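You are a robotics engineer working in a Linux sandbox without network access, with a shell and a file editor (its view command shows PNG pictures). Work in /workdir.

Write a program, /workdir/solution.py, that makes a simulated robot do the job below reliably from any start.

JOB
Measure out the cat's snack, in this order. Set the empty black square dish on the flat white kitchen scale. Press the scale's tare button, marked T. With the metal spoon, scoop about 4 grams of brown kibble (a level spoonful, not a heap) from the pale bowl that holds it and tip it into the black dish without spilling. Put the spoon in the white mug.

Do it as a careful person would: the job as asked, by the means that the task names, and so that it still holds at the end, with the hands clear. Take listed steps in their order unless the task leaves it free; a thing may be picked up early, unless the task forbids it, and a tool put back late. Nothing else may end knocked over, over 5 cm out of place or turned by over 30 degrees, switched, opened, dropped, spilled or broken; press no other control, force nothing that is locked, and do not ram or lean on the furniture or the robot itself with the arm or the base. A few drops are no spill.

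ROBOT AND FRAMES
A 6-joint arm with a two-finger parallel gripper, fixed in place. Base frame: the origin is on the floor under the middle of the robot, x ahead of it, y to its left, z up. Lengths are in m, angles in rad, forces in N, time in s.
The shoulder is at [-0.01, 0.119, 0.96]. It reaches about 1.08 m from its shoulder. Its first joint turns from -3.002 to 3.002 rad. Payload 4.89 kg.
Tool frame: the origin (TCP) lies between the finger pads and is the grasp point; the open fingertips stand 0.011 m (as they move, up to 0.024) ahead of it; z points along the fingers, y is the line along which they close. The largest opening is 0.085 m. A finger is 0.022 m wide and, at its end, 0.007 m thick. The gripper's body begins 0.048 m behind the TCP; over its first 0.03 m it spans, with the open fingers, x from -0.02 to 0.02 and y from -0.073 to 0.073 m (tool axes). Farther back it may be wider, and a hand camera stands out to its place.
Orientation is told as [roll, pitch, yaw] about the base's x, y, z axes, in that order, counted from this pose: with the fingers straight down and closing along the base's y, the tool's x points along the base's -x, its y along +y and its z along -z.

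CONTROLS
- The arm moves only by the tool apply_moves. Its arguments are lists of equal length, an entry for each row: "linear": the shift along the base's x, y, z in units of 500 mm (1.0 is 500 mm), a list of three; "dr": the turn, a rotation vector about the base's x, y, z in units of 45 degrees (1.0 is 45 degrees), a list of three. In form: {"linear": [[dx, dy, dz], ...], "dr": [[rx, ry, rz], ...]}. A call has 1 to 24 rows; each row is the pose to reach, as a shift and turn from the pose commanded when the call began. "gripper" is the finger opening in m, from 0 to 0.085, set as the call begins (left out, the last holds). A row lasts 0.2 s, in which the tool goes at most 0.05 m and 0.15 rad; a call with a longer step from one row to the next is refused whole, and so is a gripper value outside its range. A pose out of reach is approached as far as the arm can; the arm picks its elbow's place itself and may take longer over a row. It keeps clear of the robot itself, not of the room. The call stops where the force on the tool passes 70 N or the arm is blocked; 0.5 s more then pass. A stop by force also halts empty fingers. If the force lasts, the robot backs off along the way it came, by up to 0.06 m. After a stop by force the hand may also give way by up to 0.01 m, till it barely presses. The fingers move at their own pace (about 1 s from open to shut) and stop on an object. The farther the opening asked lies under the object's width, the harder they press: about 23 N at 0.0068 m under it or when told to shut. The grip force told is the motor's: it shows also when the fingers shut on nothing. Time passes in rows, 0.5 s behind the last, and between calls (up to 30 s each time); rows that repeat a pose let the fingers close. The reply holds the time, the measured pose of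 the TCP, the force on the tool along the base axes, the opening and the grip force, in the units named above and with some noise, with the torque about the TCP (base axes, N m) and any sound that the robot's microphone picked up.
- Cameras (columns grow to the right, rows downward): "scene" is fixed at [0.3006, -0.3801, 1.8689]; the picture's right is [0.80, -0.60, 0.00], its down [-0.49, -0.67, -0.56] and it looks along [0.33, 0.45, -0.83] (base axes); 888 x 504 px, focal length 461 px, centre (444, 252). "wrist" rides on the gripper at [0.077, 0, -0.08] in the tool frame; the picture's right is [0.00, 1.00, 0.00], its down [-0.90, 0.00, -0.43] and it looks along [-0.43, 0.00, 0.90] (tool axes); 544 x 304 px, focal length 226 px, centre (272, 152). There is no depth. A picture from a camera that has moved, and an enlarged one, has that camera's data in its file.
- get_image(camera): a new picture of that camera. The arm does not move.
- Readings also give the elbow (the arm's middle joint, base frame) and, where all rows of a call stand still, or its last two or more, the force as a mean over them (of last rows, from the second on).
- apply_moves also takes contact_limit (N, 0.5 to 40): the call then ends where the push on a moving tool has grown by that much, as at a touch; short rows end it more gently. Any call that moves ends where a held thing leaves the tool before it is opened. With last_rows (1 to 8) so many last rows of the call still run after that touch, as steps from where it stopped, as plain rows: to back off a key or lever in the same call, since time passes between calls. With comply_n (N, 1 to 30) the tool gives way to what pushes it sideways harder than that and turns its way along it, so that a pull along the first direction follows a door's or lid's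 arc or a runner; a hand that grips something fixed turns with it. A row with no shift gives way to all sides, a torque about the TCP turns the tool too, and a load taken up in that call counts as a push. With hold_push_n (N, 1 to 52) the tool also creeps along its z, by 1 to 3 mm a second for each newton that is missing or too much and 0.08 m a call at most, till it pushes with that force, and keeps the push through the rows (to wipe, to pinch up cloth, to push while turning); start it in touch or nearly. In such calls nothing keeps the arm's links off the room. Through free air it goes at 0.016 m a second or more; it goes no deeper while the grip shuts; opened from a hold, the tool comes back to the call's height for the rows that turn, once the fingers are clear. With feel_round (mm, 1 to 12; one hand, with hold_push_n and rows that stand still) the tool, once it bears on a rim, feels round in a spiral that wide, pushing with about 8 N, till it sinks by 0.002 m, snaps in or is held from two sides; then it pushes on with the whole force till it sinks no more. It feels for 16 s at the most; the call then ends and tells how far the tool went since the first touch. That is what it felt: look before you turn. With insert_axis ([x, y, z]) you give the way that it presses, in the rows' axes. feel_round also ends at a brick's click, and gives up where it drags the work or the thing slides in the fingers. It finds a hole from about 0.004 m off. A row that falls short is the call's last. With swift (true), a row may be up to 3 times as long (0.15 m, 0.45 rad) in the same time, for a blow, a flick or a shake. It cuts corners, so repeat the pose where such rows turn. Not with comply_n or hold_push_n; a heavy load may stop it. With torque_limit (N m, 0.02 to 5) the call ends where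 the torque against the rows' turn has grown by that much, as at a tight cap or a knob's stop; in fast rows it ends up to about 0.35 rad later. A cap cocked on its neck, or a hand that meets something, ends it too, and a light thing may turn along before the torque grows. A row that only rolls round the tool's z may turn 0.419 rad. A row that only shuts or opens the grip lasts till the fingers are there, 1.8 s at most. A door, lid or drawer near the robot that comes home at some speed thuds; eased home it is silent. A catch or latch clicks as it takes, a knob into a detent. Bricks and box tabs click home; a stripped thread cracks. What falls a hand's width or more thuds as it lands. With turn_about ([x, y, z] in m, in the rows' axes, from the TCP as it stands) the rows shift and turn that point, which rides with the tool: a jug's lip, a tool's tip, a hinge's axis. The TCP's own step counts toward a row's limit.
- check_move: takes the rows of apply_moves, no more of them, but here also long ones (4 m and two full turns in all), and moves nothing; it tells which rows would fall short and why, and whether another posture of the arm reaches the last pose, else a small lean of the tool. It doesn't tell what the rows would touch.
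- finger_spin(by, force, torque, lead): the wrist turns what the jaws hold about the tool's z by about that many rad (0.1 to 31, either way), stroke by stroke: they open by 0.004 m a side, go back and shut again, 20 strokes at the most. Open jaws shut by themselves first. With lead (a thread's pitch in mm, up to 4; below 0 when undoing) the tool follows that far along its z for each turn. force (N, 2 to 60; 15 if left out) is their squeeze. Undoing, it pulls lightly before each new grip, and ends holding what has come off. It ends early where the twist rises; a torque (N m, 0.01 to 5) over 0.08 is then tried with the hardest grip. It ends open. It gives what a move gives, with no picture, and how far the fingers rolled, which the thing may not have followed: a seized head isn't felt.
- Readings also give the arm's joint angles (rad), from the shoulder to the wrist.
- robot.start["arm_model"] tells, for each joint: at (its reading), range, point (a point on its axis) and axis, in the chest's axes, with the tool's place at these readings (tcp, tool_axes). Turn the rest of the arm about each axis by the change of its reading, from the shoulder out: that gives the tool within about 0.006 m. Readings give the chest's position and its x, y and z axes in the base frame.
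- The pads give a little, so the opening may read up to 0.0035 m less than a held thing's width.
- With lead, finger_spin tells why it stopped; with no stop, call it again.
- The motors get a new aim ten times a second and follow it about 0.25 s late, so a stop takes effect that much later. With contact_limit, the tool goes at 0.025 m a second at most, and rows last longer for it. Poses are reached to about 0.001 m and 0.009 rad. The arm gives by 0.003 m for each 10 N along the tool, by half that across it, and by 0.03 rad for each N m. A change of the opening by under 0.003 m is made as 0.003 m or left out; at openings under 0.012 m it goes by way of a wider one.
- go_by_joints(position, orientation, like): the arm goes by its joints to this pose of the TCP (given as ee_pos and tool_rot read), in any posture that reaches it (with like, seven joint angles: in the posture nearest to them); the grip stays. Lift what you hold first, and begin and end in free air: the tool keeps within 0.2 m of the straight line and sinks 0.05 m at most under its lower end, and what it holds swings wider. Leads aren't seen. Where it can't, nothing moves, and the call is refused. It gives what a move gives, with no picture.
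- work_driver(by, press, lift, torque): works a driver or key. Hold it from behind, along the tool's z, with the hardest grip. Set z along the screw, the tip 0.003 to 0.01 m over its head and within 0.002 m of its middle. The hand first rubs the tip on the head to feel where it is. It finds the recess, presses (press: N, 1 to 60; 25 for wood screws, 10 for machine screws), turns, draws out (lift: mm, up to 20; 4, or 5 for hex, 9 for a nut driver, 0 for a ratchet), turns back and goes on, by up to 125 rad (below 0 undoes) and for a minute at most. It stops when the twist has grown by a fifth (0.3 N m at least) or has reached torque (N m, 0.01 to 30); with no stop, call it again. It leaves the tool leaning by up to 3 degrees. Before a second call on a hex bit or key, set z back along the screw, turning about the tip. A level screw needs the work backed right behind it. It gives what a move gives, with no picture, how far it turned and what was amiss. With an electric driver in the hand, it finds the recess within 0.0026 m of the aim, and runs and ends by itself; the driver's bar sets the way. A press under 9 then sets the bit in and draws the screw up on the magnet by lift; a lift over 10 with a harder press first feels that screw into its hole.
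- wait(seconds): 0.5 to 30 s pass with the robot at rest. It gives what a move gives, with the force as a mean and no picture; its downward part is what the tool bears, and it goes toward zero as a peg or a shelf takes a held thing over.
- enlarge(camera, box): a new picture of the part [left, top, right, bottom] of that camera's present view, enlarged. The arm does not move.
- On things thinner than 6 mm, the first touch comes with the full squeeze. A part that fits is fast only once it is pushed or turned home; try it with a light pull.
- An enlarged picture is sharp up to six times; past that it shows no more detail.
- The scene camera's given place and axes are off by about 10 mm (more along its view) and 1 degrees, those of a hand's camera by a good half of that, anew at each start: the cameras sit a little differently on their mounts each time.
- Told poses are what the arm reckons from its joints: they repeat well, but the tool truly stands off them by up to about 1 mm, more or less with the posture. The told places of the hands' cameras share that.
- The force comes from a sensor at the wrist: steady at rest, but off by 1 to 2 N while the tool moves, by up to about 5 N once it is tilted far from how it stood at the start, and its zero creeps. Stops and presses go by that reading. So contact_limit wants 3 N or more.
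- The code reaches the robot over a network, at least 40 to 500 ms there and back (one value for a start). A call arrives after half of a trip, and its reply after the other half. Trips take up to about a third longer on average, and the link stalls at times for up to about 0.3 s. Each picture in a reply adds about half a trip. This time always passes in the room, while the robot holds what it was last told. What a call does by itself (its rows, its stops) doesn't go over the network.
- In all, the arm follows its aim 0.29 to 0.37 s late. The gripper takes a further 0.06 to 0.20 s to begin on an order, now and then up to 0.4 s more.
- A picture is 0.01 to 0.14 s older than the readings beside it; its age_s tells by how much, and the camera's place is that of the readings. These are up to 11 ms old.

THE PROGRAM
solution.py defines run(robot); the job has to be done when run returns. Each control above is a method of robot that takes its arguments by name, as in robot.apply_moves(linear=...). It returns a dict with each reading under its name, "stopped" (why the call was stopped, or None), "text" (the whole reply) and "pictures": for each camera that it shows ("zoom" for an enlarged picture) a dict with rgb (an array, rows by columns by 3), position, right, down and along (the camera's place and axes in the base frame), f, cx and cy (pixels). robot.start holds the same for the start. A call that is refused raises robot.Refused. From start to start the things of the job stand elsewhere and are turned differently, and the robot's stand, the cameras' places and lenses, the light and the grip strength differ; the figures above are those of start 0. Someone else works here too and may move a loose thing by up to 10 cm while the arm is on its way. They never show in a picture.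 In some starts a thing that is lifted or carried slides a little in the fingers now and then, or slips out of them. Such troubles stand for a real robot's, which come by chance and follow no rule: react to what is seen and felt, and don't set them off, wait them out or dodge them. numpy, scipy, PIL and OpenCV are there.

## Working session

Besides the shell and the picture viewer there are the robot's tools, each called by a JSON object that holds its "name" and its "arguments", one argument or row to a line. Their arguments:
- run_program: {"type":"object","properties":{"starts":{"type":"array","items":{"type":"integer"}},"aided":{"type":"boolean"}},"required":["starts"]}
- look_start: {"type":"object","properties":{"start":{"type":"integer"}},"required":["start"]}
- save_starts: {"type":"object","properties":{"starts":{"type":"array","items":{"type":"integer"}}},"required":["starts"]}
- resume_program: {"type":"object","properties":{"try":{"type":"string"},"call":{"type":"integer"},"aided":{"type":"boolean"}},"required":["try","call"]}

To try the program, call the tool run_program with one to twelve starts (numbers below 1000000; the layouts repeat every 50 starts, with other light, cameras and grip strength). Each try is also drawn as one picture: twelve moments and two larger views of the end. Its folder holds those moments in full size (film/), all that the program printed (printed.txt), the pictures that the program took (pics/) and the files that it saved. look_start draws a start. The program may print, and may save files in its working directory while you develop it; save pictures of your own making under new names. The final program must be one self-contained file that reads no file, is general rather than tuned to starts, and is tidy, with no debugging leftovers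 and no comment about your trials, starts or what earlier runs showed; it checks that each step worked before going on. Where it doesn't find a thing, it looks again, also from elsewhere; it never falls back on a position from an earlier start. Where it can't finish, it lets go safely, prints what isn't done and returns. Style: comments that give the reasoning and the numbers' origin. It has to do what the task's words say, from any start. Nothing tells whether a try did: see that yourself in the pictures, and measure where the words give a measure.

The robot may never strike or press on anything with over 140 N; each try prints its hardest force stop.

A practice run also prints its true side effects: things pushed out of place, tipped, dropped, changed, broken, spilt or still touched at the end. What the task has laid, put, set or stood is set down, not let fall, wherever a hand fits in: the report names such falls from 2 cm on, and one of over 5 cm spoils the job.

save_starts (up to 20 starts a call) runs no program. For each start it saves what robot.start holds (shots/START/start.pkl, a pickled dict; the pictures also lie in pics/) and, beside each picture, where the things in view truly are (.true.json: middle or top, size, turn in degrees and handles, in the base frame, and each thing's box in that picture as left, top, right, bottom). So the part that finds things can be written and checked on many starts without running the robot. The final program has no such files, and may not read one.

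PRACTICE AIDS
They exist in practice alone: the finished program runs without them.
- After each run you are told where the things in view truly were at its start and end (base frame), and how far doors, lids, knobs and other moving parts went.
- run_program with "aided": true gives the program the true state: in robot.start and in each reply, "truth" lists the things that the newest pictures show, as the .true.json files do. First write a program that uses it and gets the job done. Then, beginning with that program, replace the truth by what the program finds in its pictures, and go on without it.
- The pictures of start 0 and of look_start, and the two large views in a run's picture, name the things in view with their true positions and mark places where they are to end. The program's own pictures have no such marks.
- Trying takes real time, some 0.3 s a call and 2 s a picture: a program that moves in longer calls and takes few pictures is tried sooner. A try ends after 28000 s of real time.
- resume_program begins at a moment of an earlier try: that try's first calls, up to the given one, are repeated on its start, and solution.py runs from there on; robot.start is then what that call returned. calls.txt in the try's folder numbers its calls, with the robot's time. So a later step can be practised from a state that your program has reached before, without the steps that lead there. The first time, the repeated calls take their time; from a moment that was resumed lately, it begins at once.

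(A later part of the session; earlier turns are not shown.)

```bash
cd /workdir && cat src/c_scale.py src/d_things.py
```

```text
# ---------------------------------------------------------------------------------------
# The scale. Its frame: origin in the middle of the display, x toward the pan, y to the left.

SCALE_HEIGHT = 0.018
DISPLAY_HALF = np.array([0.012, 0.030])
BUTTON_AT, BUTTON_RADIUS, BUTTON_HEIGHT = np.array([0.0, -0.055, 0.0]), 0.008, 0.003
PAN_AT = np.array([0.104, 0.0, 0.0])
BODY_AT, BODY_HALF = np.array([0.086, 0.0, 0.0]), np.array([0.11, 0.085])
DISPLAY = Outline(*rounded_box(*DISPLAY_HALF, 0.0, 0.002), [(0.0, 0.0)], brightness, 0.06)


def find_scale(view, centre, half):
    """The display near this point: a green box with the black button in line with it."""
    step = 0.001
    grid = level_grid(centre, half, step)
    rgb, seen = view.colours(grid)
    green = cv2.GaussianBlur(greenness(rgb), (0, 0), 1.5)
    green -= ndimage.uniform_filter(green, 90)
    mask = cv2.morphologyEx(((green > 0.04) & seen).astype(np.uint8), cv2.MORPH_CLOSE,
                            np.ones((9, 9), np.uint8))
    best = None
    for contour in cv2.findContours(mask, cv2.RETR_EXTERNAL, cv2.CHAIN_APPROX_NONE)[0]:
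        # Swapped, the contour's points are (row, column), which is (x, y).
        middle, sides, angle = cv2.minAreaRect(np.ascontiguousarray(contour[..., ::-1]))
        if not (0.016 < min(sides) * step < 0.034 and 0.046 < max(sides) * step < 0.075):
            continue
        at = grid[0, 0] + np.array([*middle, 0.0]) * step
        across = angle * DEG + (np.pi / 2 if sides[0] > sides[1] else 0.0)
        for heading in (across, across + np.pi):
            if button_shows(view, at, heading):
                found = DISPLAY.fit(view, at, wrapped(heading), (0.004, 0.003, 0.002))
                if best is None or found.score > best.score:
                    best = found
    return best if best is not None and best.score > 0.4 else None


def button_shows(view, at, heading):
    """Whether a dark spot on a white top lies where this scale's button would be.

    The top is about the brightest thing in sight, and the display 0.8 as bright.
    """
    rgb, seen = view.colours(level_grid(at + turned(heading) @ BUTTON_AT, 0.014, 0.001))
    top = np.percentile(grey(rgb), 75)
    dark = grey(rgb) < 0.5 * top
    display = grey(view.colours(level_grid(at, 0.012, 0.001))[0])
    return (seen.mean() > 0.6 and 0.06 < dark.mean() < 0.4 and dark[7:-7, 7:-7].mean() > 0.25
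            and top > 0.5 * np.percentile(grey(view.rgb), 90)
            and 0.55 * top < np.percentile(display, 75) < top)


def solve_mount(sightings):
    """The camera's true seat and the display's pose, from (view, found) pairs.

    The display's edges, carried back from every picture, must fall on one box. Turning
    the hand shows the camera's sideways error, tilting it the error along the tool.
    Returns the mount, the scale and the worst picture's median misfit.
    """
    marks = []
    for view, found in sightings:
        points, normals, offsets, sharp, seen = DISPLAY.edges(view, found.at, found.heading, 0.0018)
        use = sharp & seen
        marks.append((view.picture, view.pixels(points + normals * offsets[:, None])[use], use))

    def misfits(x):
        result = []
        for picture, pixels, use in marks:
            local = (View(picture, x[:6]).on_plane(pixels, x[8]) - x[6:9]) @ turned(x[9])
            normals = DISPLAY.normals[use]
            result.append((local * normals).sum(1) - np.abs(normals[:, :2]) @ x[10:])
        return result

    first = sightings[0][1]
    # The weak pull of the mount toward zero only matters if too few views are left.
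    x = least_squares(lambda x: np.concatenate(misfits(x) + [0.05 * x[:6]]),
                      np.r_[np.zeros(6), first.at, first.heading, DISPLAY_HALF],
                      x_scale=0.001, loss="soft_l1", f_scale=0.0004).x
    worst = max(np.median(np.abs(misfit)) for misfit in misfits(x))
    return x[:6], Found(x[6:9], x[9], first.score), worst


# The display's bold digits, each stretched to fill 7 by 9 cells.
DIGITS = np.array([[[cell == "#" for cell in glyph] for glyph in row.split()] for row in """
..###.. ...##.. .#####. ..####. ...###. .###### ..####. ####### .#####. .#####.
.##.##. #####.. ###.### .##.### ...###. .##.... .##.### ....### ###.### ###.##.
##...## ...##.. .....## .....## ..####. .##.... ##..... ....##. ##...## ##...##
##...## ...##.. ....### ....##. .##.##. .#####. ######. ...##.. .##.##. ##...##
##...## ...##.. ...###. ..####. .#..##. .##.### ####### ...##.. .#####. #######
##...## ...##.. ..###.. ....### ##..##. .....## ##...## ..##... ##...## .######
##...## ...##.. .##.... ##...## ####### .#...## ##...## ..##... ##...## .....##
.##.##. ..###.. ###.... ###.### ....##. ###.### .##.### ..##... ###.### ###.##.
..###.. ####### ####### .#####. ....##. .####.. .#####. .###... .#####. .####..
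""".strip().splitlines()], np.float32).transpose(1, 0, 2)


def read_grams(view, scale):
    """The whole grams on the display, or None if it cannot be read."""
    down, right = np.arange(-0.0112, 0.0113, 0.0002), np.arange(-0.028, 0.0281, 0.0002)
    face = np.stack(np.broadcast_arrays(-down[:, None], -right[None, :], 0.0), -1)
    rgb, seen = view.colours(scale.at + face @ turned(scale.heading).T)
    shade = cv2.GaussianBlur(grey(rgb), (0, 0), 1)
    ink = shade < np.percentile(shade, [3, 60]).mean()
    labels, _ = ndimage.label(ink)
    boxes = sorted((box for box in ndimage.find_objects(labels) if ink[box].sum() > 100),
                   key=lambda box: box[1].start)
    if not seen.all() or len(boxes) < 2:
        return None
    text = ""
    for box in boxes[:-1]:                       # the last sign is the unit, "g"
        height, width = ink[box].shape
        if height < 30:
            text += "-"
            continue
        # A digit is 0.7 as wide as it is high; blur can join two of them.
        for part in np.array_split(ink[box], max(round(width / height / 0.75), 1), axis=1):
            glyph = cv2.resize(part.astype(np.float32), (7, 9), interpolation=cv2.INTER_AREA)
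            likeness = [np.corrcoef(glyph.ravel(), digit.ravel())[0, 1] for digit in DIGITS]
            if not max(likeness) > 0.6:
                return None
            text += str(np.argmax(likeness))
    return int(text) if text.removeprefix("-").isdigit() else None


# ---------------------------------------------------------------------------------------
# The loose things

DISH_HALF, DISH_HEIGHT = 0.050, 0.044
DISH_REACH = 0.064              # from its middle to a corner
BOWL_RADIUS, BOWL_HEIGHT = 0.0653, 0.043
MUG_RADIUS, MUG_WALL, MUG_HEIGHT, MUG_FLOOR = 0.039, 0.0035, 0.096, 0.013

# The spoon's frame: origin under its tip as it lies, x from the handle to the tip.
SPOON_LENGTH, HANDLE_THICKNESS = 0.179, 0.003
CUP_HALF, CUP_HEIGHT = np.array([0.0275, 0.0175]), 0.008

PIECE_RADIUS = 0.0038
OVERHANG = 0.016                # how far a load can stand out past the cup's rim
PIECE_GRAMS = 0.47              # on this scale, 8 or 9 pieces read 4 g and 10 read 5 g


def cup_rim():
    """Points and normals of the cup's elliptic rim, but for the stretch at the handle."""
    angles = np.linspace(-155 * DEG, 155 * DEG, 44)
    circle = np.column_stack([np.cos(angles), np.sin(angles)])
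    normals = circle / CUP_HALF
    return (circle - (1, 0)) * CUP_HALF, normals / np.linalg.norm(normals, axis=1)[:, None]


def spoon_outline():
    """About its middle: the cup's rim, the handle (7 mm wide, growing to 14) and its end."""
    points, normals = (list(part) for part in cup_rim())
    heights = [CUP_HEIGHT] * len(points)
    for share in np.linspace(0.05, 0.95, 28):
        x = -2 * CUP_HALF[0] - share * (SPOON_LENGTH - 2 * CUP_HALF[0])
        for side in (1, -1):
            points.append((x, side * 0.0035 * (1 + share)))
            normals.append((0.0, side))
    for y in (-0.003, 0.0, 0.003):
        points.append((-SPOON_LENGTH, y))
        normals.append((-1.0, 0.0))
    heights += [HANDLE_THICKNESS] * (len(points) - len(heights))
    return Outline(np.array(points) + (SPOON_LENGTH / 2, 0.0), np.array(normals),
                   [(0.0, np.array(heights))], warmth, 0.07)


def mug_outline():
    """The mug's rim is a bright ring: its inner edge, and its outer edge facing in."""
    points, normals = rounded_box(MUG_RADIUS, MUG_RADIUS, MUG_RADIUS, 0.004)
    return Outline(np.vstack([points - MUG_WALL * normals, points]), np.vstack([normals, -normals]),
                   [(0.0, MUG_HEIGHT)], brightness, 0.08)


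# Colour tests, each set about half way between the thing's own contrast and none.

def is_black(outline, view, found):
    return np.median(outline.contrast(view, found, 0.012)[0]) < -0.7


def holds_kibble(outline, view, found):
    floor = [outline.contrast(view, found, inset, drop=0.032)[1] for inset in (0.03, 0.04, 0.05)]
    return np.percentile(np.concatenate(floor), 85) > 0.35


def is_steel(outline, view, found):
    brighter, warmer = outline.contrast(view, found, 0.003)
    return np.median(warmer) < -0.12 and abs(np.median(brighter)) < 0.7


def is_white(outline, view, found):
    rim = view.colours((found.at + outline.rings[0])[None])[0]
    return np.median(brightness(rim)) > np.median(brightness(view.rgb))


# `least_score` is low where part of the outline never shows: the dish's foot in its own
# shadow, the mug's rim in front of its own white wall.
Thing = namedtuple("Thing", "name outline headings least_score colour_test")

DISH = Thing("dish", Outline(*rounded_box(DISH_HALF, DISH_HALF, 0.018, 0.004),
                             [(0.0, DISH_HEIGHT), (0.002, 0.004)], brightness, 0.2),
             tuple(np.arange(0, 90, 6) * DEG), 0.55, is_black)
BOWL = Thing("bowl", Outline(*rounded_box(BOWL_RADIUS, BOWL_RADIUS, BOWL_RADIUS, 0.004),
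                             [(0.0, BOWL_HEIGHT), (0.0053, 0.026), (0.009, 0.0155), (0.013, 0.01)],
                             lambda rgb: warmth(rgb) - brightness(rgb) / 8, 0.08, shiny=True),
             (0.0,), 0.55, holds_kibble)
SPOON = Thing("spoon", spoon_outline(), tuple(np.arange(0, 360, 4) * DEG), 0.7, is_steel)
MUG = Thing("mug", mug_outline(), (0.0,), 0.48, is_white)
CUP = Outline(*cup_rim(), [(0.0, CUP_HEIGHT)], warmth, 0.07, shiny=True)


def spot(thing, view, centre, half):
    """The thing, if the picture shows it within `half` of the centre and near enough."""
    for found in thing.outline.search(view, centre, half, thing.headings):
        rim = found.at + thing.outline.rings[0, 0, 2] * UP
        # Past 2.3 mm to a pixel, any streak passes for an edge.
        if (found.score >= thing.least_score and view.pixel_size(rim) < 0.0023
                and thing.colour_test(thing.outline, view, found)):
            return found
    return None


def bowl_in_place(view, at):
    """The bowl, if it still stands there.

    A spoon held over it hides the kibble and up to half of the rim. That is too little
    for a search, but enough to check a known place.
    """
    found = BOWL.outline.fit(view, at, 0.0)
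    return found if found.score > 0.45 and flat_distance(found.at, at) < 0.006 else None


def spot_propped_spoon(views, centre):
    """The spoon, if it lies near this point of the worktop with the bowl holding it up.

    It can lie level across the rim, with its cup in the bowl, or with its cup on the rim
    and its end on the worktop; the fit starts from each of these heights and pitches.
    """
    fits = [SPOON.outline.fit_in_space(views, found.at, found.heading, pitch * DEG)
            for height, pitch in ((BOWL_HEIGHT, 0), (BOWL_HEIGHT, 24), (BOWL_HEIGHT / 2, -18))
            for found in SPOON.outline.search(views[0], centre + height * UP, 0.11,
                                              SPOON.headings, count=3)]
    best = max(fits, key=lambda fit: fit.score)
    return best if best.score > 0.6 and best.at[2] > centre[2] + 0.01 else None


def count_pieces(view):
    """The pieces of kibble on the held spoon, from a picture given in the spoon's frame.

    What is brown is covered with discs of a piece's size, those along its free edge
    first, so that pieces which lie on top of others count too.
    """
    radius = 10
    grid = level_grid(np.array([-0.015, 0.0, 0.012]), 0.038,
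                      PIECE_RADIUS / radius)
    rgb, seen = view.colours(grid)
    in_cup, in_reach = (np.linalg.norm((grid[..., :2] + (CUP_HALF[0], 0)) / (CUP_HALF + margin),
                                       axis=-1) < 1 for margin in (-0.001, OVERHANG))
    seen |= in_cup
    warm = warmth(cv2.GaussianBlur(rgb, (0, 0), 0.8))
    # Wood in shadow is up to 0.6 warmer than the steel, the darkest pieces 1.0.
    load = seen & in_reach & (warm > np.percentile(warm[in_cup], 30) + 0.78)

    def share(mask, inner, outer):
        distance = np.hypot(*np.mgrid[-13:14, -13:14]) / radius
        ring = ((distance >= inner) & (distance <= outer)).astype(np.float32)
        return cv2.filter2D(mask.astype(np.float32), -1, ring / ring.sum())

    bare = seen & ~load
    outside, free_edge = share(bare, 0.0, 0.9), share(bare, 1.05, 1.25)
    rows, columns = np.indices(load.shape)
    count = 0
    while True:
        gain = share(load, 0.0, 1.0)
        merit = np.where((outside < 0.12) & (gain > 0.14), gain + free_edge - 3 * outside, -np.inf)
        row, column = np.unravel_index(merit.argmax(), merit.shape)
        if merit[row, column] == -np.inf:
            return count
        load &= np.hypot(rows - row, columns - column) > 1.1 * radius
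        count += 1


def handle_shows(view, mug):
    """Whether a handle crosses the mouth of the mug that stands there.

    The white wall shades smoothly, with a curvature of the brightness under 0.03 per
    square millimetre; along the edges of a handle it is over 0.1.
    """
    grid = level_grid(MUG_HEIGHT * UP, MUG_RADIUS, 0.001)
    curvature = ndimage.gaussian_laplace(brightness(view.colours(mug + grid)[0]), 1.5)
    inside = np.linalg.norm(grid[..., :2], axis=-1) < MUG_RADIUS - 0.009
    return np.percentile(np.abs(curvature[inside]), 97) > 0.055
```

```bash
cd /workdir && cat src/f_hand.py
```

```text
# ---------------------------------------------------------------------------------------
# The arm

# The TCP's place, and the tool's heading and dip as in tool_axes.
Pose = namedtuple("Pose", "at heading dip")


def shifted(pose, shift):
    return pose._replace(at=pose.at + shift)


class Hand:
    """Moves the tool along straight legs and takes pictures with its camera."""

    def __init__(self, robot):
        self.robot = robot
        self.mount = np.zeros(6)
        self.focal = robot.start["pictures"]["wrist"]["f"]
        self.least_opening = None       # while something is held: less means it is gone
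        self._note(robot.start)
        self.aim, self.aim_axes = self.at, self.axes

    def _note(self, reply):
        self.at = np.array(reply["ee_pos"], float)
        self.axes = Rotation.from_euler("xyz", reply["tool_rot"]).as_matrix() @ tool_axes(np.pi)
        self.opening = reply["opening"]
        self.joints = reply["joint angles"]
        if self.holds and (self.opening < self.least_opening
                           or "left the" in (reply["stopped"] or "")):
            self.least_opening = None
            self.aim, self.aim_axes = self.at, self.axes
            raise Setback("the held thing slipped out")

    @property
    def holds(self):
        return self.least_opening is not None

    @property
    def pose(self):
        """The commanded pose, its heading counted so that the wrist's stop is not crossed."""
        side = np.cross(UP, self.aim_axes[:, 1])
        by_joints = np.pi + self.joints[0] - self.joints[-1]
        return Pose(self.aim, by_joints + wrapped(np.arctan2(side[1], side[0]) - by_joints),
                    np.arctan2(-self.aim_axes[2, 0], -self.aim_axes[2, 2]))

    def nearest_heading(self, heading):
        """The heading, or the nearest that the last joint's +-3.05 rad allow from here."""
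        middle = np.pi + self.joints[0]
        return middle + np.clip(wrapped(heading - middle), -3.0, 3.0)

    def try_move(self, *poses, step=0.04, turn=0.13, hold=0, **options):
        """Go through the poses, at most `step` and `turn` to a row; False if cut short."""
        rows, last = [], self.pose
        for pose in poses:
            swing = np.hypot(pose.heading - last.heading, pose.dip - last.dip)
            count = int(max(np.linalg.norm(pose.at - last.at) / step, swing / turn)) + 1
            for share in np.arange(1, count + 1) / count:
                at, heading, dip = (a + (b - a) * share for a, b in zip(last, pose))
                rows.append((at, tool_axes(heading, dip)))
            last = pose
        rows += rows[-1:] * hold
        return all(self._run(rows[i:i + 24], options) for i in range(0, len(rows), 24))

    def _run(self, rows, options):
        reply = self.robot.apply_moves(
            linear=[((at - self.aim) / 0.5).tolist() for at, _ in rows],
            dr=[(Rotation.from_matrix(axes @ self.aim_axes.T).as_rotvec() / (45 * DEG)).tolist()
                for _, axes in rows], **options)
        self._note(reply)
        at, axes = rows[-1]
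        lag = Rotation.from_matrix(self.axes @ axes.T).as_rotvec()
        done = (not reply["stopped"] and np.linalg.norm(self.at - at) < 0.008
                and np.linalg.norm(lag) < 0.05)
        # Rows count from the commanded pose, which is not told. After a whole move it is
        # the last row; leaning a quarter toward the reading bleeds off old errors without
        # doubling the arm's 1 mm scatter. After a stop it is where the tool stands.
        share = 0.25 if done else 1.0
        self.aim = at + share * (self.at - at)
        self.aim_axes = Rotation.from_rotvec(share * lag).as_matrix() @ axes
        return done

    def move(self, *poses, **options):
        if not self.try_move(*poses, **options):
            raise Trouble("the arm was stopped on its way")

    def touches(self, pose, limit=3, step=0.002):
        """Creep toward the pose; whether a push of `limit` newtons ended the move."""
        return not self.try_move(pose, step=step, contact_limit=limit)

    def rise(self, height, **options):
        self.move(shifted(self.pose, height * UP), **options)

    def open(self, opening):
        """Let go, giving the fingers the second that they need."""
        self.least_opening = None
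        self.try_move(self.pose, hold=4, gripper=opening)

    def shut_on(self, least, most):
        """Shut the fingers; whether they now hold something of about this thickness."""
        self.try_move(self.pose, hold=5, gripper=0.0)
        if least < self.opening < most:
            self.least_opening = least
        return self.holds

    def _view(self, reply, camera):
        """The reply's picture, less what each finger and its links hide."""
        picture = reply["pictures"][camera]
        # The camera's told place is also the freshest reading of the tool's.
        self.axes = told_axes(picture) @ CAMERA_AXES.T
        self.at = np.asarray(picture["position"]) - self.axes @ CAMERA_AT
        view = View(picture, self.mount)
        gap = self.opening / 2
        tip = FINGER_REACH + 0.002 - 0.013 * (self.opening / WIDE_OPEN) ** 2
        for side in (1, -1):
            pad = [(x, side * y, z) for x in (-0.013, 0.013) for y in (gap - 0.002, gap + 0.011)
                   for z in (tip, tip - 0.04)]
            links = [(x, side * y, z) for x in (-0.016, 0.016) for y, z in
                     ((gap - 0.002, tip - 0.035), (gap + 0.02, tip - 0.035),
                      (max(gap - 0.02, 0.0), -0.05), (0.075, -0.05))]
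            for part in (pad, links):
                view.hide(self.at + np.array(part) @ self.axes.T)
        return view

    def look(self):
        return self._view(self.robot.get_image(camera="wrist"), "wrist")

    @property
    def camera(self):
        """The camera's true place and axes in the tool's frame."""
        return (CAMERA_AT + CAMERA_AXES @ self.mount[:3],
                CAMERA_AXES @ Rotation.from_rotvec(self.mount[3:]).as_matrix())

    def look_closely(self, points):
        """An enlarged picture that takes in these points, as far as the camera sees them."""
        at, axes = self.camera
        local = ((points - self.at) @ self.axes - at) @ axes
        pixels = CAMERA_SIZE / 2 + self.focal * local[:, :2] / local[:, 2:]
        size = CAMERA_SIZE * np.clip((np.ptp(pixels, axis=0) / CAMERA_SIZE).max(), 0.17, 1.0)
        corner = np.clip((pixels.min(0) + pixels.max(0) - size) / 2, 0, CAMERA_SIZE - size)
        box = [int(value) for value in (*corner, *(corner + size))]
        return self._view(self.robot.enlarge(camera="wrist", box=box), "zoom")

    def pose_to_see(self, target, pixel, distance, heading, dip):
        """The pose from which the target shows at this pixel, this far from the camera."""
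        ray = np.append((np.array(pixel) - CAMERA_SIZE / 2) / self.focal, 1.0)
        offset = CAMERA_AT + CAMERA_AXES @ ray * distance / np.linalg.norm(ray)
        return Pose(target - tool_axes(heading, dip) @ offset, heading, dip)


# The spoon is pinched by its handle's edges, with the cup under the camera. A grip tells
# how far ahead of the TCP the handle's underside crosses the tool's axis, that point's
# distance from the tip, the tool's tilt against the spoon, and how far the cup may have
# slid along, across and down before the grip has to be renewed.
Grip = namedtuple("Grip", "ahead length tilt play")

# On the worktop only the pads' last 3 mm get a hold. The fingertips stand flat beside the
# handle, so that their whole width bears, at about the spoon's point of balance.
EDGE_GRIP = Grip(FINGER_REACH, 0.074, 0.0, (0.008, 0.006, 0.004))
# With room under the handle it lies 11 mm deep in the pads. The tilt keeps the tool more
# upright when the spoon points down.
FULL_GRIP = Grip(0.013, 0.076, 25 * DEG, (0.005, 0.005, 0.004))
# Held farther back, it stands on the mug's floor with the fingers still above the rim.
# The mug is twice as wide as the cup, which allows more play.
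LONG_GRIP = Grip(0.013, 0.11, 25 * DEG, (0.011, 0.006, 0.012))


class HeldSpoon:
    """Where the spoon sits in the hand: as it was gripped, plus what it has slid since."""

    def __init__(self, hand, grip):
        self.hand, self.grip = hand, grip
        sin, cos = np.sin(grip.tilt), np.cos(grip.tilt)
        self.axes = np.array([[cos, 0.0, sin], [0.0, -1.0, 0.0], [sin, 0.0, -cos]])
        self.slide = np.zeros(3)        # in the spoon's axes
        self.height_error = None

    def in_tool(self, points):
        along = np.asarray(points) + self.slide + (self.grip.length, 0.0, 0.0)
        return (0.0, 0.0, self.grip.ahead) + along @ self.axes.T

    def in_base(self, points):
        return self.hand.at + self.in_tool(points) @ self.hand.axes.T

    def own(self, view):
        """The picture just taken, in the spoon's frame."""
        return view.in_frame(self.in_base(np.zeros(3)), self.hand.axes @ self.axes)

    def pose(self, tip, heading, pitch):
        """The tool's pose for the spoon's tip at this point, pitched down by so much."""
        dip = pitch - self.grip.tilt
        return Pose(tip - tool_axes(heading, dip) @ self.in_tool(CUP_HEIGHT * UP), heading, dip)

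    def measure(self):
        """Take the slide from the cup's rim in a picture; whether the grip is still good.

        The cup's height only shows in its size. The first picture, taken while the spoon
        still lies on its support, tells how far off that reads.
        """
        box = [(x, y, CUP_HEIGHT) for x in (-0.068, 0.008) for y in (-0.025, 0.025)]
        view = self.own(self.hand.look_closely(self.in_base(box)))
        # It mostly slides back and down, or sags at the cup. It cannot rise, and the pads
        # keep it from swinging: such a fit has caught on something else.
        fits = [CUP.fit(view, (x, 0.0, z), 0.0, (0.005, 0.003, 0.002), lifted=True)
                for x in (0.0, -0.006, -0.012, 0.006) for z in (0.0, -0.012)]
        fits = [fit for fit in fits if fit.score > 0.6 and max(fit.at[2], abs(fit.at[1])) < 0.006]
        if not fits:
            return False
        found = max(fits, key=lambda fit: fit.score)
        if self.height_error is None:
            self.height_error = found.at[2]
        self.slide += found.at - self.height_error * UP
        return bool(np.all(np.abs(self.slide) < self.grip.play))

    def hide_in(self, view, margin):
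        """Mask the handle, and the cup with this margin round it."""
        rim = CUP.rings[0] + margin * CUP.normals
        view.hide(self.in_base(rim))
        view.hide(self.in_base([(x, y, 0.002) for x in (-0.05, -0.12) for y in (-0.008, 0.008)]))
        return view
```

```bash
cd /workdir && sed -n 1,330p src/g_job.py
```

```text
# ---------------------------------------------------------------------------------------
# Finding things and getting to them

# Tall appliances line the back of the worktop, from 0.16 behind the scale's display. The
# hand travels in a lane in front of them, and looks from no farther in than its own
# width allows.
LANE, LANE_LIMIT = 0.055, 0.09

# Calibration views of the display: heading, dip, pixel and distance.
CALIBRATION = [(180, 0, (272, 90), 0.19), (180, 0, (420, 110), 0.27), (255, 25, (330, 130), 0.22),
               (255, -20, (272, 125), 0.20), (180, 20, (140, 70), 0.24), (105, 25, (220, 60), 0.20),
               (105, -20, (272, 140), 0.21)]


class Kitchen:
    """The hand at the worktop, with what it has seen there."""

    def __init__(self, robot):
        self.hand = Hand(robot)
        self.worktop = USUAL_WORKTOP
        self.scale = None
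        self.front = None           # the display's x when first seen; the lane counts from it
        self.last_seen = {}         # for each thing, the places to look first

    def above(self, at, height):
        return np.array([at[0], at[1], self.worktop + height])

    def on_scale(self, offset):
        return self.scale.at + turned(self.scale.heading) @ offset

    def place_of(self, thing):
        return self.last_seen[thing.name][0]

    def note(self, thing, at):
        self.last_seen[thing.name].insert(0, at)
        del self.last_seen[thing.name][3:]

    def travel(self, pose, **options):
        """A free move. A long one goes up, along the lane, and straight down at its end."""
        here, legs = self.hand.pose, []
        if flat_distance(here.at, pose.at) > 0.05 or abs(here.heading - pose.heading) > 0.3:
            z = max(here.at[2], pose.at[2])
            start, end = (shifted(p, (z - p.at[2]) * UP) for p in (here, pose))
            lane = [shifted(p, np.array([min(self.front + LANE - p.at[0], 0.0), 0.0, 0.0]))
                    for p in (start, end)]
            legs = [start, *lane, end]
        self.hand.move(*legs, pose, **options)

    def get_bearings(self):
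        """Look along the worktop, and calibrate the camera on the scale's display."""
        survey = []
        # The first three stations take in the worktop within reach; the others look again
        # from higher up and from farther to the sides.
        for x, y, height in ((0.54, 0.35, 0.29), (0.54, 0.05, 0.29), (0.54, -0.28, 0.29),
                             (0.5, -0.5, 0.33), (0.58, -0.25, 0.35), (0.48, -0.1, 0.33),
                             (0.5, 0.55, 0.33)):
            if self.scale is not None and len(survey) >= 3:
                break
            self.hand.move(Pose(self.above((x, y), height), np.pi, 5 * DEG), gripper=WIDE_OPEN)
            view, centre = self.hand.look(), (x + 0.1, y)
            survey.append((view.picture, centre))
            # The hand will go close to this find, so it only counts if its digits can be read.
            found = self.scale or find_scale(view, self.above(centre, SCALE_HEIGHT), 0.25)
            if found is not self.scale and self.read_display(found) is not None:
                self.scale = found
        if self.scale is None:
            raise Trouble("the scale was not found")
        self.calibrate()
        self.front, self.worktop = self.scale.at[0], self.scale.at[2] - SCALE_HEIGHT
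        for thing in (DISH, BOWL, SPOON, MUG):
            sightings = [spot(thing, View(picture, self.hand.mount), self.above(centre, 0.0), 0.24)
                         for picture, centre in survey]
            # White things on the scale's spot are the scale itself.
            self.last_seen[thing.name] = [
                found.at for found in sorted(filter(None, sightings), key=lambda f: -f.score)
                if thing is DISH or self.lift_at(found.at) == 0]

    def calibrate(self):
        for _ in range(3):
            sightings = []
            for heading, dip, pixel, distance in CALIBRATION:
                self.hand.move(self.hand.pose_to_see(self.scale.at, pixel, distance,
                                                     heading * DEG, dip * DEG))
                view = self.hand.look()
                found = find_scale(view, self.scale.at, 0.14)
                if found is not None:
                    sightings.append((view, found))
            if len(sightings) >= 5:
                mount, scale, misfit = solve_mount(sightings)
                # A good fit leaves 0.3 mm; much more means that the scale moved meanwhile.
                if misfit < 0.0008:
                    self.hand.mount, self.scale = mount, scale
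                    return
            if sightings:
                self.scale = sightings[-1][1]
        raise Trouble("the camera could not be calibrated on the scale")

    def lift_at(self, at):
        """How high the scale holds a dish here: fully, with one edge, or not at all."""
        local = (at - self.on_scale(BODY_AT)) @ turned(self.scale.heading)
        outside = (np.abs(local[:2]) - BODY_HALF).max()
        return SCALE_HEIGHT if outside < 0 else 0.012 if outside < DISH_HALF - 0.003 else 0.0

    def spot(self, thing, view, guess, half):
        """The thing near the guess, standing on the worktop or, if it is the dish, the scale."""
        for lift in (SCALE_HEIGHT, 0.0, 0.012) if thing is DISH else (0.0,):
            found = spot(thing, view, self.above(guess, lift), half)
            if found is not None and (thing is not DISH or self.lift_at(found.at) == lift):
                return found
        return None

    def look_at(self, at):
        """A picture of this point from the lane, with the hand empty and wide open."""
        # From 0.034 behind it, the point shows well clear of the fingers. If the lane does
        # not allow that, the hand goes higher and dips, which turns the view to the back.
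        x = min(at[0] + 0.034, self.front + LANE_LIMIT)
        short = at[0] + 0.034 - x
        stand = self.above((x, at[1]), 0.16 + min(short, 0.1))
        dip = min(np.arctan2(short, stand[2] + 0.08 - at[2]), 27 * DEG)
        self.travel(Pose(stand, np.pi, dip), gripper=WIDE_OPEN)
        return self.hand.look()

    def locate(self, thing):
        """Find a thing from close by: where it was last seen, else all along the worktop."""
        sweep = [np.array([self.front + depth, self.scale.at[1] + along, 0.0])
                 for depth, alongs in ((0.06, (0.0, 0.23, 0.46, 0.69)), (0.22, (0.65, 0.4)))
                 for along in alongs]
        for guess in self.last_seen[thing.name] + sweep:
            # Off the middle of the picture a find is less sure, so it gets a second look.
            for half in (0.15, 0.04, 0.04):
                view = self.look_at(self.above(guess, thing.outline.rings[0, 0, 2]))
                found = self.spot(thing, view, guess, half)
                if found is None:
                    break
                if flat_distance(found.at, guess) < 0.02:
                    self.note(thing, found.at)
                    return found
                guess = found.at
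        raise Trouble(f"the {thing.name} was not found")

    def confirm(self, thing, found):
        """From the last pose before the grasp: the thing's place, if it is still there."""
        again = thing.outline.fit(self.hand.look(), found.at, found.heading, (0.004, 0.003, 0.002))
        if again.score < 0.62 or flat_distance(again.at, found.at) > 0.006:
            raise Setback(f"the {thing.name} is not where it was")
        return found._replace(at=again.at)

    def scale_stands(self, view):
        """Whether the display is still in its place; if not, note where it is now."""
        found = DISPLAY.fit(view, self.scale.at, self.scale.heading, (0.004, 0.003, 0.002))
        if found.score > 0.35 and flat_distance(found.at, self.scale.at) < 0.003:
            return True
        self.scale = find_scale(view, self.scale.at, 0.15) or self.scale
        return False

    def read_display(self, scale):
        """The grams shown, read from where the hand stands; None if they cannot be read."""
        corners = np.array([(x, y, 0.0) for x in (-0.025, 0.025) for y in (-0.042, 0.042)])
        view = self.hand.look_closely(scale.at + corners @ turned(scale.heading).T)
        return read_grams(view, DISPLAY.fit(view, scale.at, scale.heading, (0.003, 0.002)))

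    def weigh(self):
        """Go to the scale with the hand empty and read it, from a few sides if need be."""
        for aside in (0.0, 0.03, -0.03):
            self.scale_stands(self.look_at(self.scale.at + (-0.02, aside, 0.0)))
            grams = self.read_display(self.scale)
            if grams is not None:
                return grams
        raise Trouble("the scale's display could not be read")


# ---------------------------------------------------------------------------------------
# The job

TARGET_GRAMS = 4

# The spoon works along the worktop, toward the robot's right: the hand then leans over
# the lane, and not toward the appliances or the robot's own body.
STROKE = 270 * DEG
# Of the tip: the fingers hang 0.023 lower, and the dish on the scale stands 0.062 high.
CARRY_HEIGHT = 0.1
# A load slides off forward at a pitch of 12 degrees, and backward at 20.
CARRY_PITCH = -4 * DEG

# Two ways to rest the spoon on the bowl with room under its handle, each as the tip's
# reach past the bowl's middle, the tip's height, and the pitch. Across, the cup's deepest
# part lies on the far rim. Leaning, the near rim bears the cup 0.036 behind the tip, and
# the handle's end lies on the worktop.
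ACROSS = (BOWL_RADIUS + CUP_HALF[0] - 0.003, BOWL_HEIGHT + CUP_HEIGHT, 0.0)
LEANING = (-0.0315, 0.061, -17.3 * DEG)
BEFORE_BOWL = -BOWL_RADIUS - 0.02

# Into the mug the hand leans toward the robot and a little left, away from the kettle.
MUG_HEADING, MUG_PITCH = 155 * DEG, 76 * DEG

STEPS = ("setting the dish on the scale", "taring the scale", "measuring out 4 g of kibble",
         "putting the spoon in the mug")


def least_pitch(reach, height):
    """The flattest the spoon can lie with its tip there and its handle clear of the rim."""
    pitches = np.arange(0, 80, 0.25) * DEG
    over_rim = (height + (reach + BOWL_RADIUS - 0.004) * np.tan(pitches)
                - CUP_HEIGHT / np.cos(pitches) - BOWL_HEIGHT)
    return pitches[np.argmax(over_rim > 0.003)]


def clear_of_bowl(pose, bowl):
    """Whether the half-open fingertips keep 3 mm off the kibble, the bowl and the worktop."""
    tips = np.array([(x, y, FINGER_REACH) for x in (-0.011, 0.0, 0.011) for y in (-0.02, 0.0, 0.02)])
    points = pose.at + tips @ tool_axes(pose.heading, pose.dip).T - bowl
    radii = (0.04, 0.054, BOWL_RADIUS + 0.006, BOWL_RADIUS + 0.008)
    solid = np.interp(np.hypot(points[:, 0], points[:, 1]), radii, (0.015, BOWL_HEIGHT, BOWL_HEIGHT, 0.0))
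    return np.all(points[:, 2] > solid + 0.003)


class Job(Kitchen):
    def __init__(self, robot):
        super().__init__(robot)
        self.done = set()
        self.spoon = None           # its seat, while it is held
        self.load = 0               # pieces on the spoon
        self.grams = 0              # the display's last reading since the tare
        self.served = 0             # pieces tipped into the dish

    def work(self):
        self.get_bearings()
        for setbacks in range(16):
            try:
                self.place_dish()
                if STEPS[1] not in self.done:
                    self.tare()
                if STEPS[3] in self.done:
                    return self.check_snack()
                self.grams = self.weigh() if self.served else 0
                self.locate(BOWL)
                self.locate(MUG)
                if not (setbacks and self.take_spoon_off_bowl()):
                    self.take_spoon_off_worktop()
                self.measure_out()
                self.put_spoon_in_mug()
            except Setback as setback:
                print(f"Looking again: {setback}.")
                self.free_hand()
        raise Trouble("too many setbacks")

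    def free_hand(self):
        """Put down what is held, the spoon beside the bowl, and lift the hand clear."""
        try:
            if self.hand.holds and self.spoon is not None and self.spoon.grip != EDGE_GRIP:
                if self.load:
                    self.tip_back(self.hover(BOWL))
                self.travel(self.spoon_pose(self.place_of(BOWL), BEFORE_BOWL, 0.076, 0.0))
            if self.hand.holds:
                self.hand.touches(shifted(self.hand.pose, -0.08 * UP), step=0.003)
        except Setback:
            if self.hand.holds:
                self.load = 0
                return self.free_hand()
        if self.spoon is not None:
            self.note(SPOON, self.hand.at)
        self.spoon, self.load = None, 0
        self.hand.open(0.026)
        self.hand.rise(max(self.worktop + 0.14 - self.hand.at[2], 0.02))

    # The dish

    def place_dish(self):
        """See that the dish stands in the middle of the pan, and put it there if not."""
        self.done.discard(STEPS[0])
        for _ in range(3):
            dish = self.locate(DISH)
            if flat_distance(dish.at, self.on_scale(PAN_AT)) < 0.012:
                self.done.add(STEPS[0])
                return
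            bowl = self.locate(BOWL)
            if not self.served:
                self.done.discard(STEPS[1])      # the tare has to come after this
            self.carry_dish(self.pinch_dish(dish, bowl), bowl)
            self.scale_stands(self.look_at(self.scale.at))
        raise Setback("the dish is not on the pan")

    @staticmethod
    def dish_pose(foot, heading):
        """The pinch on a wall of a dish standing there, the pads reaching 0.03 down it."""
        wall = foot + (DISH_HALF - 0.0015) * level(heading - np.pi / 2)
        return Pose(wall + (DISH_HEIGHT - 0.03 + FINGER_REACH) * UP, heading, 0.0)

    def pinch_dish(self, dish, bowl):
        """The dish is wider than the grip, so take the wall that faces the robot."""
        def merit(heading):
            gap = flat_distance(self.dish_pose(dish.at, heading).at, bowl.at) - BOWL_RADIUS
            return np.cos(heading - STROKE + 10 * DEG) - 50 * max(0.04 - gap, 0.0)

        heading = self.hand.nearest_heading(max(dish.heading + np.arange(4) * np.pi / 2, key=merit))
        heading = min(heading, 300 * DEG)
        self.travel(shifted(self.dish_pose(dish.at, heading), 0.045 * UP), gripper=0.026)
        dish = self.confirm(DISH, dish)
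        if self.hand.touches(self.dish_pose(dish.at, heading), limit=4, step=0.005):
            raise Setback("a finger met the dish's rim")
        if not self.hand.shut_on(0.0012, 0.008):         # the wall reads 2.8 mm
            raise Setback("the fingers missed the dish")
        return dish._replace(heading=heading)

    def carry_dish(self, dish, bowl):
        """Carry it low, so that a slip does no harm: just over the scale, or the bowl."""
        pan, heading = self.on_scale(PAN_AT), STROKE + self.scale.heading
        path = [dish.at, pan]
        if flat_distance(dish.at, pan) > 0.08:
            path[1:1] = [np.array([min(at[0], self.front + LANE), at[1], at[2]]) for at in path]
        nearest = min(flat_distance(point, bowl.at) for a, b in zip(path, path[1:])
                      for point in np.linspace(a, b, 20))
        height = 0.012 + (BOWL_HEIGHT if nearest < BOWL_RADIUS + DISH_REACH + 0.008 else SCALE_HEIGHT)
        self.hand.move(self.dish_pose(self.above(dish.at, height), dish.heading), step=0.012)
        self.note(DISH, pan)
        self.hand.move(*(self.dish_pose(self.above(at, height), heading) for at in path[1:]),
                       step=0.025)
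        if not self.scale_stands(self.hand.look()):
            pan, heading = self.on_scale(PAN_AT), STROKE + self.scale.heading
            self.hand.move(self.dish_pose(self.above(pan, height), heading), step=0.025)
        if not self.hand.touches(self.dish_pose(self.above(pan, -0.005), heading)):
            raise Setback("the dish met nothing to stand on")
        self.hand.open(0.026)
        self.hand.rise(0.06, step=0.02)

    # The tare

    def tare(self):
```

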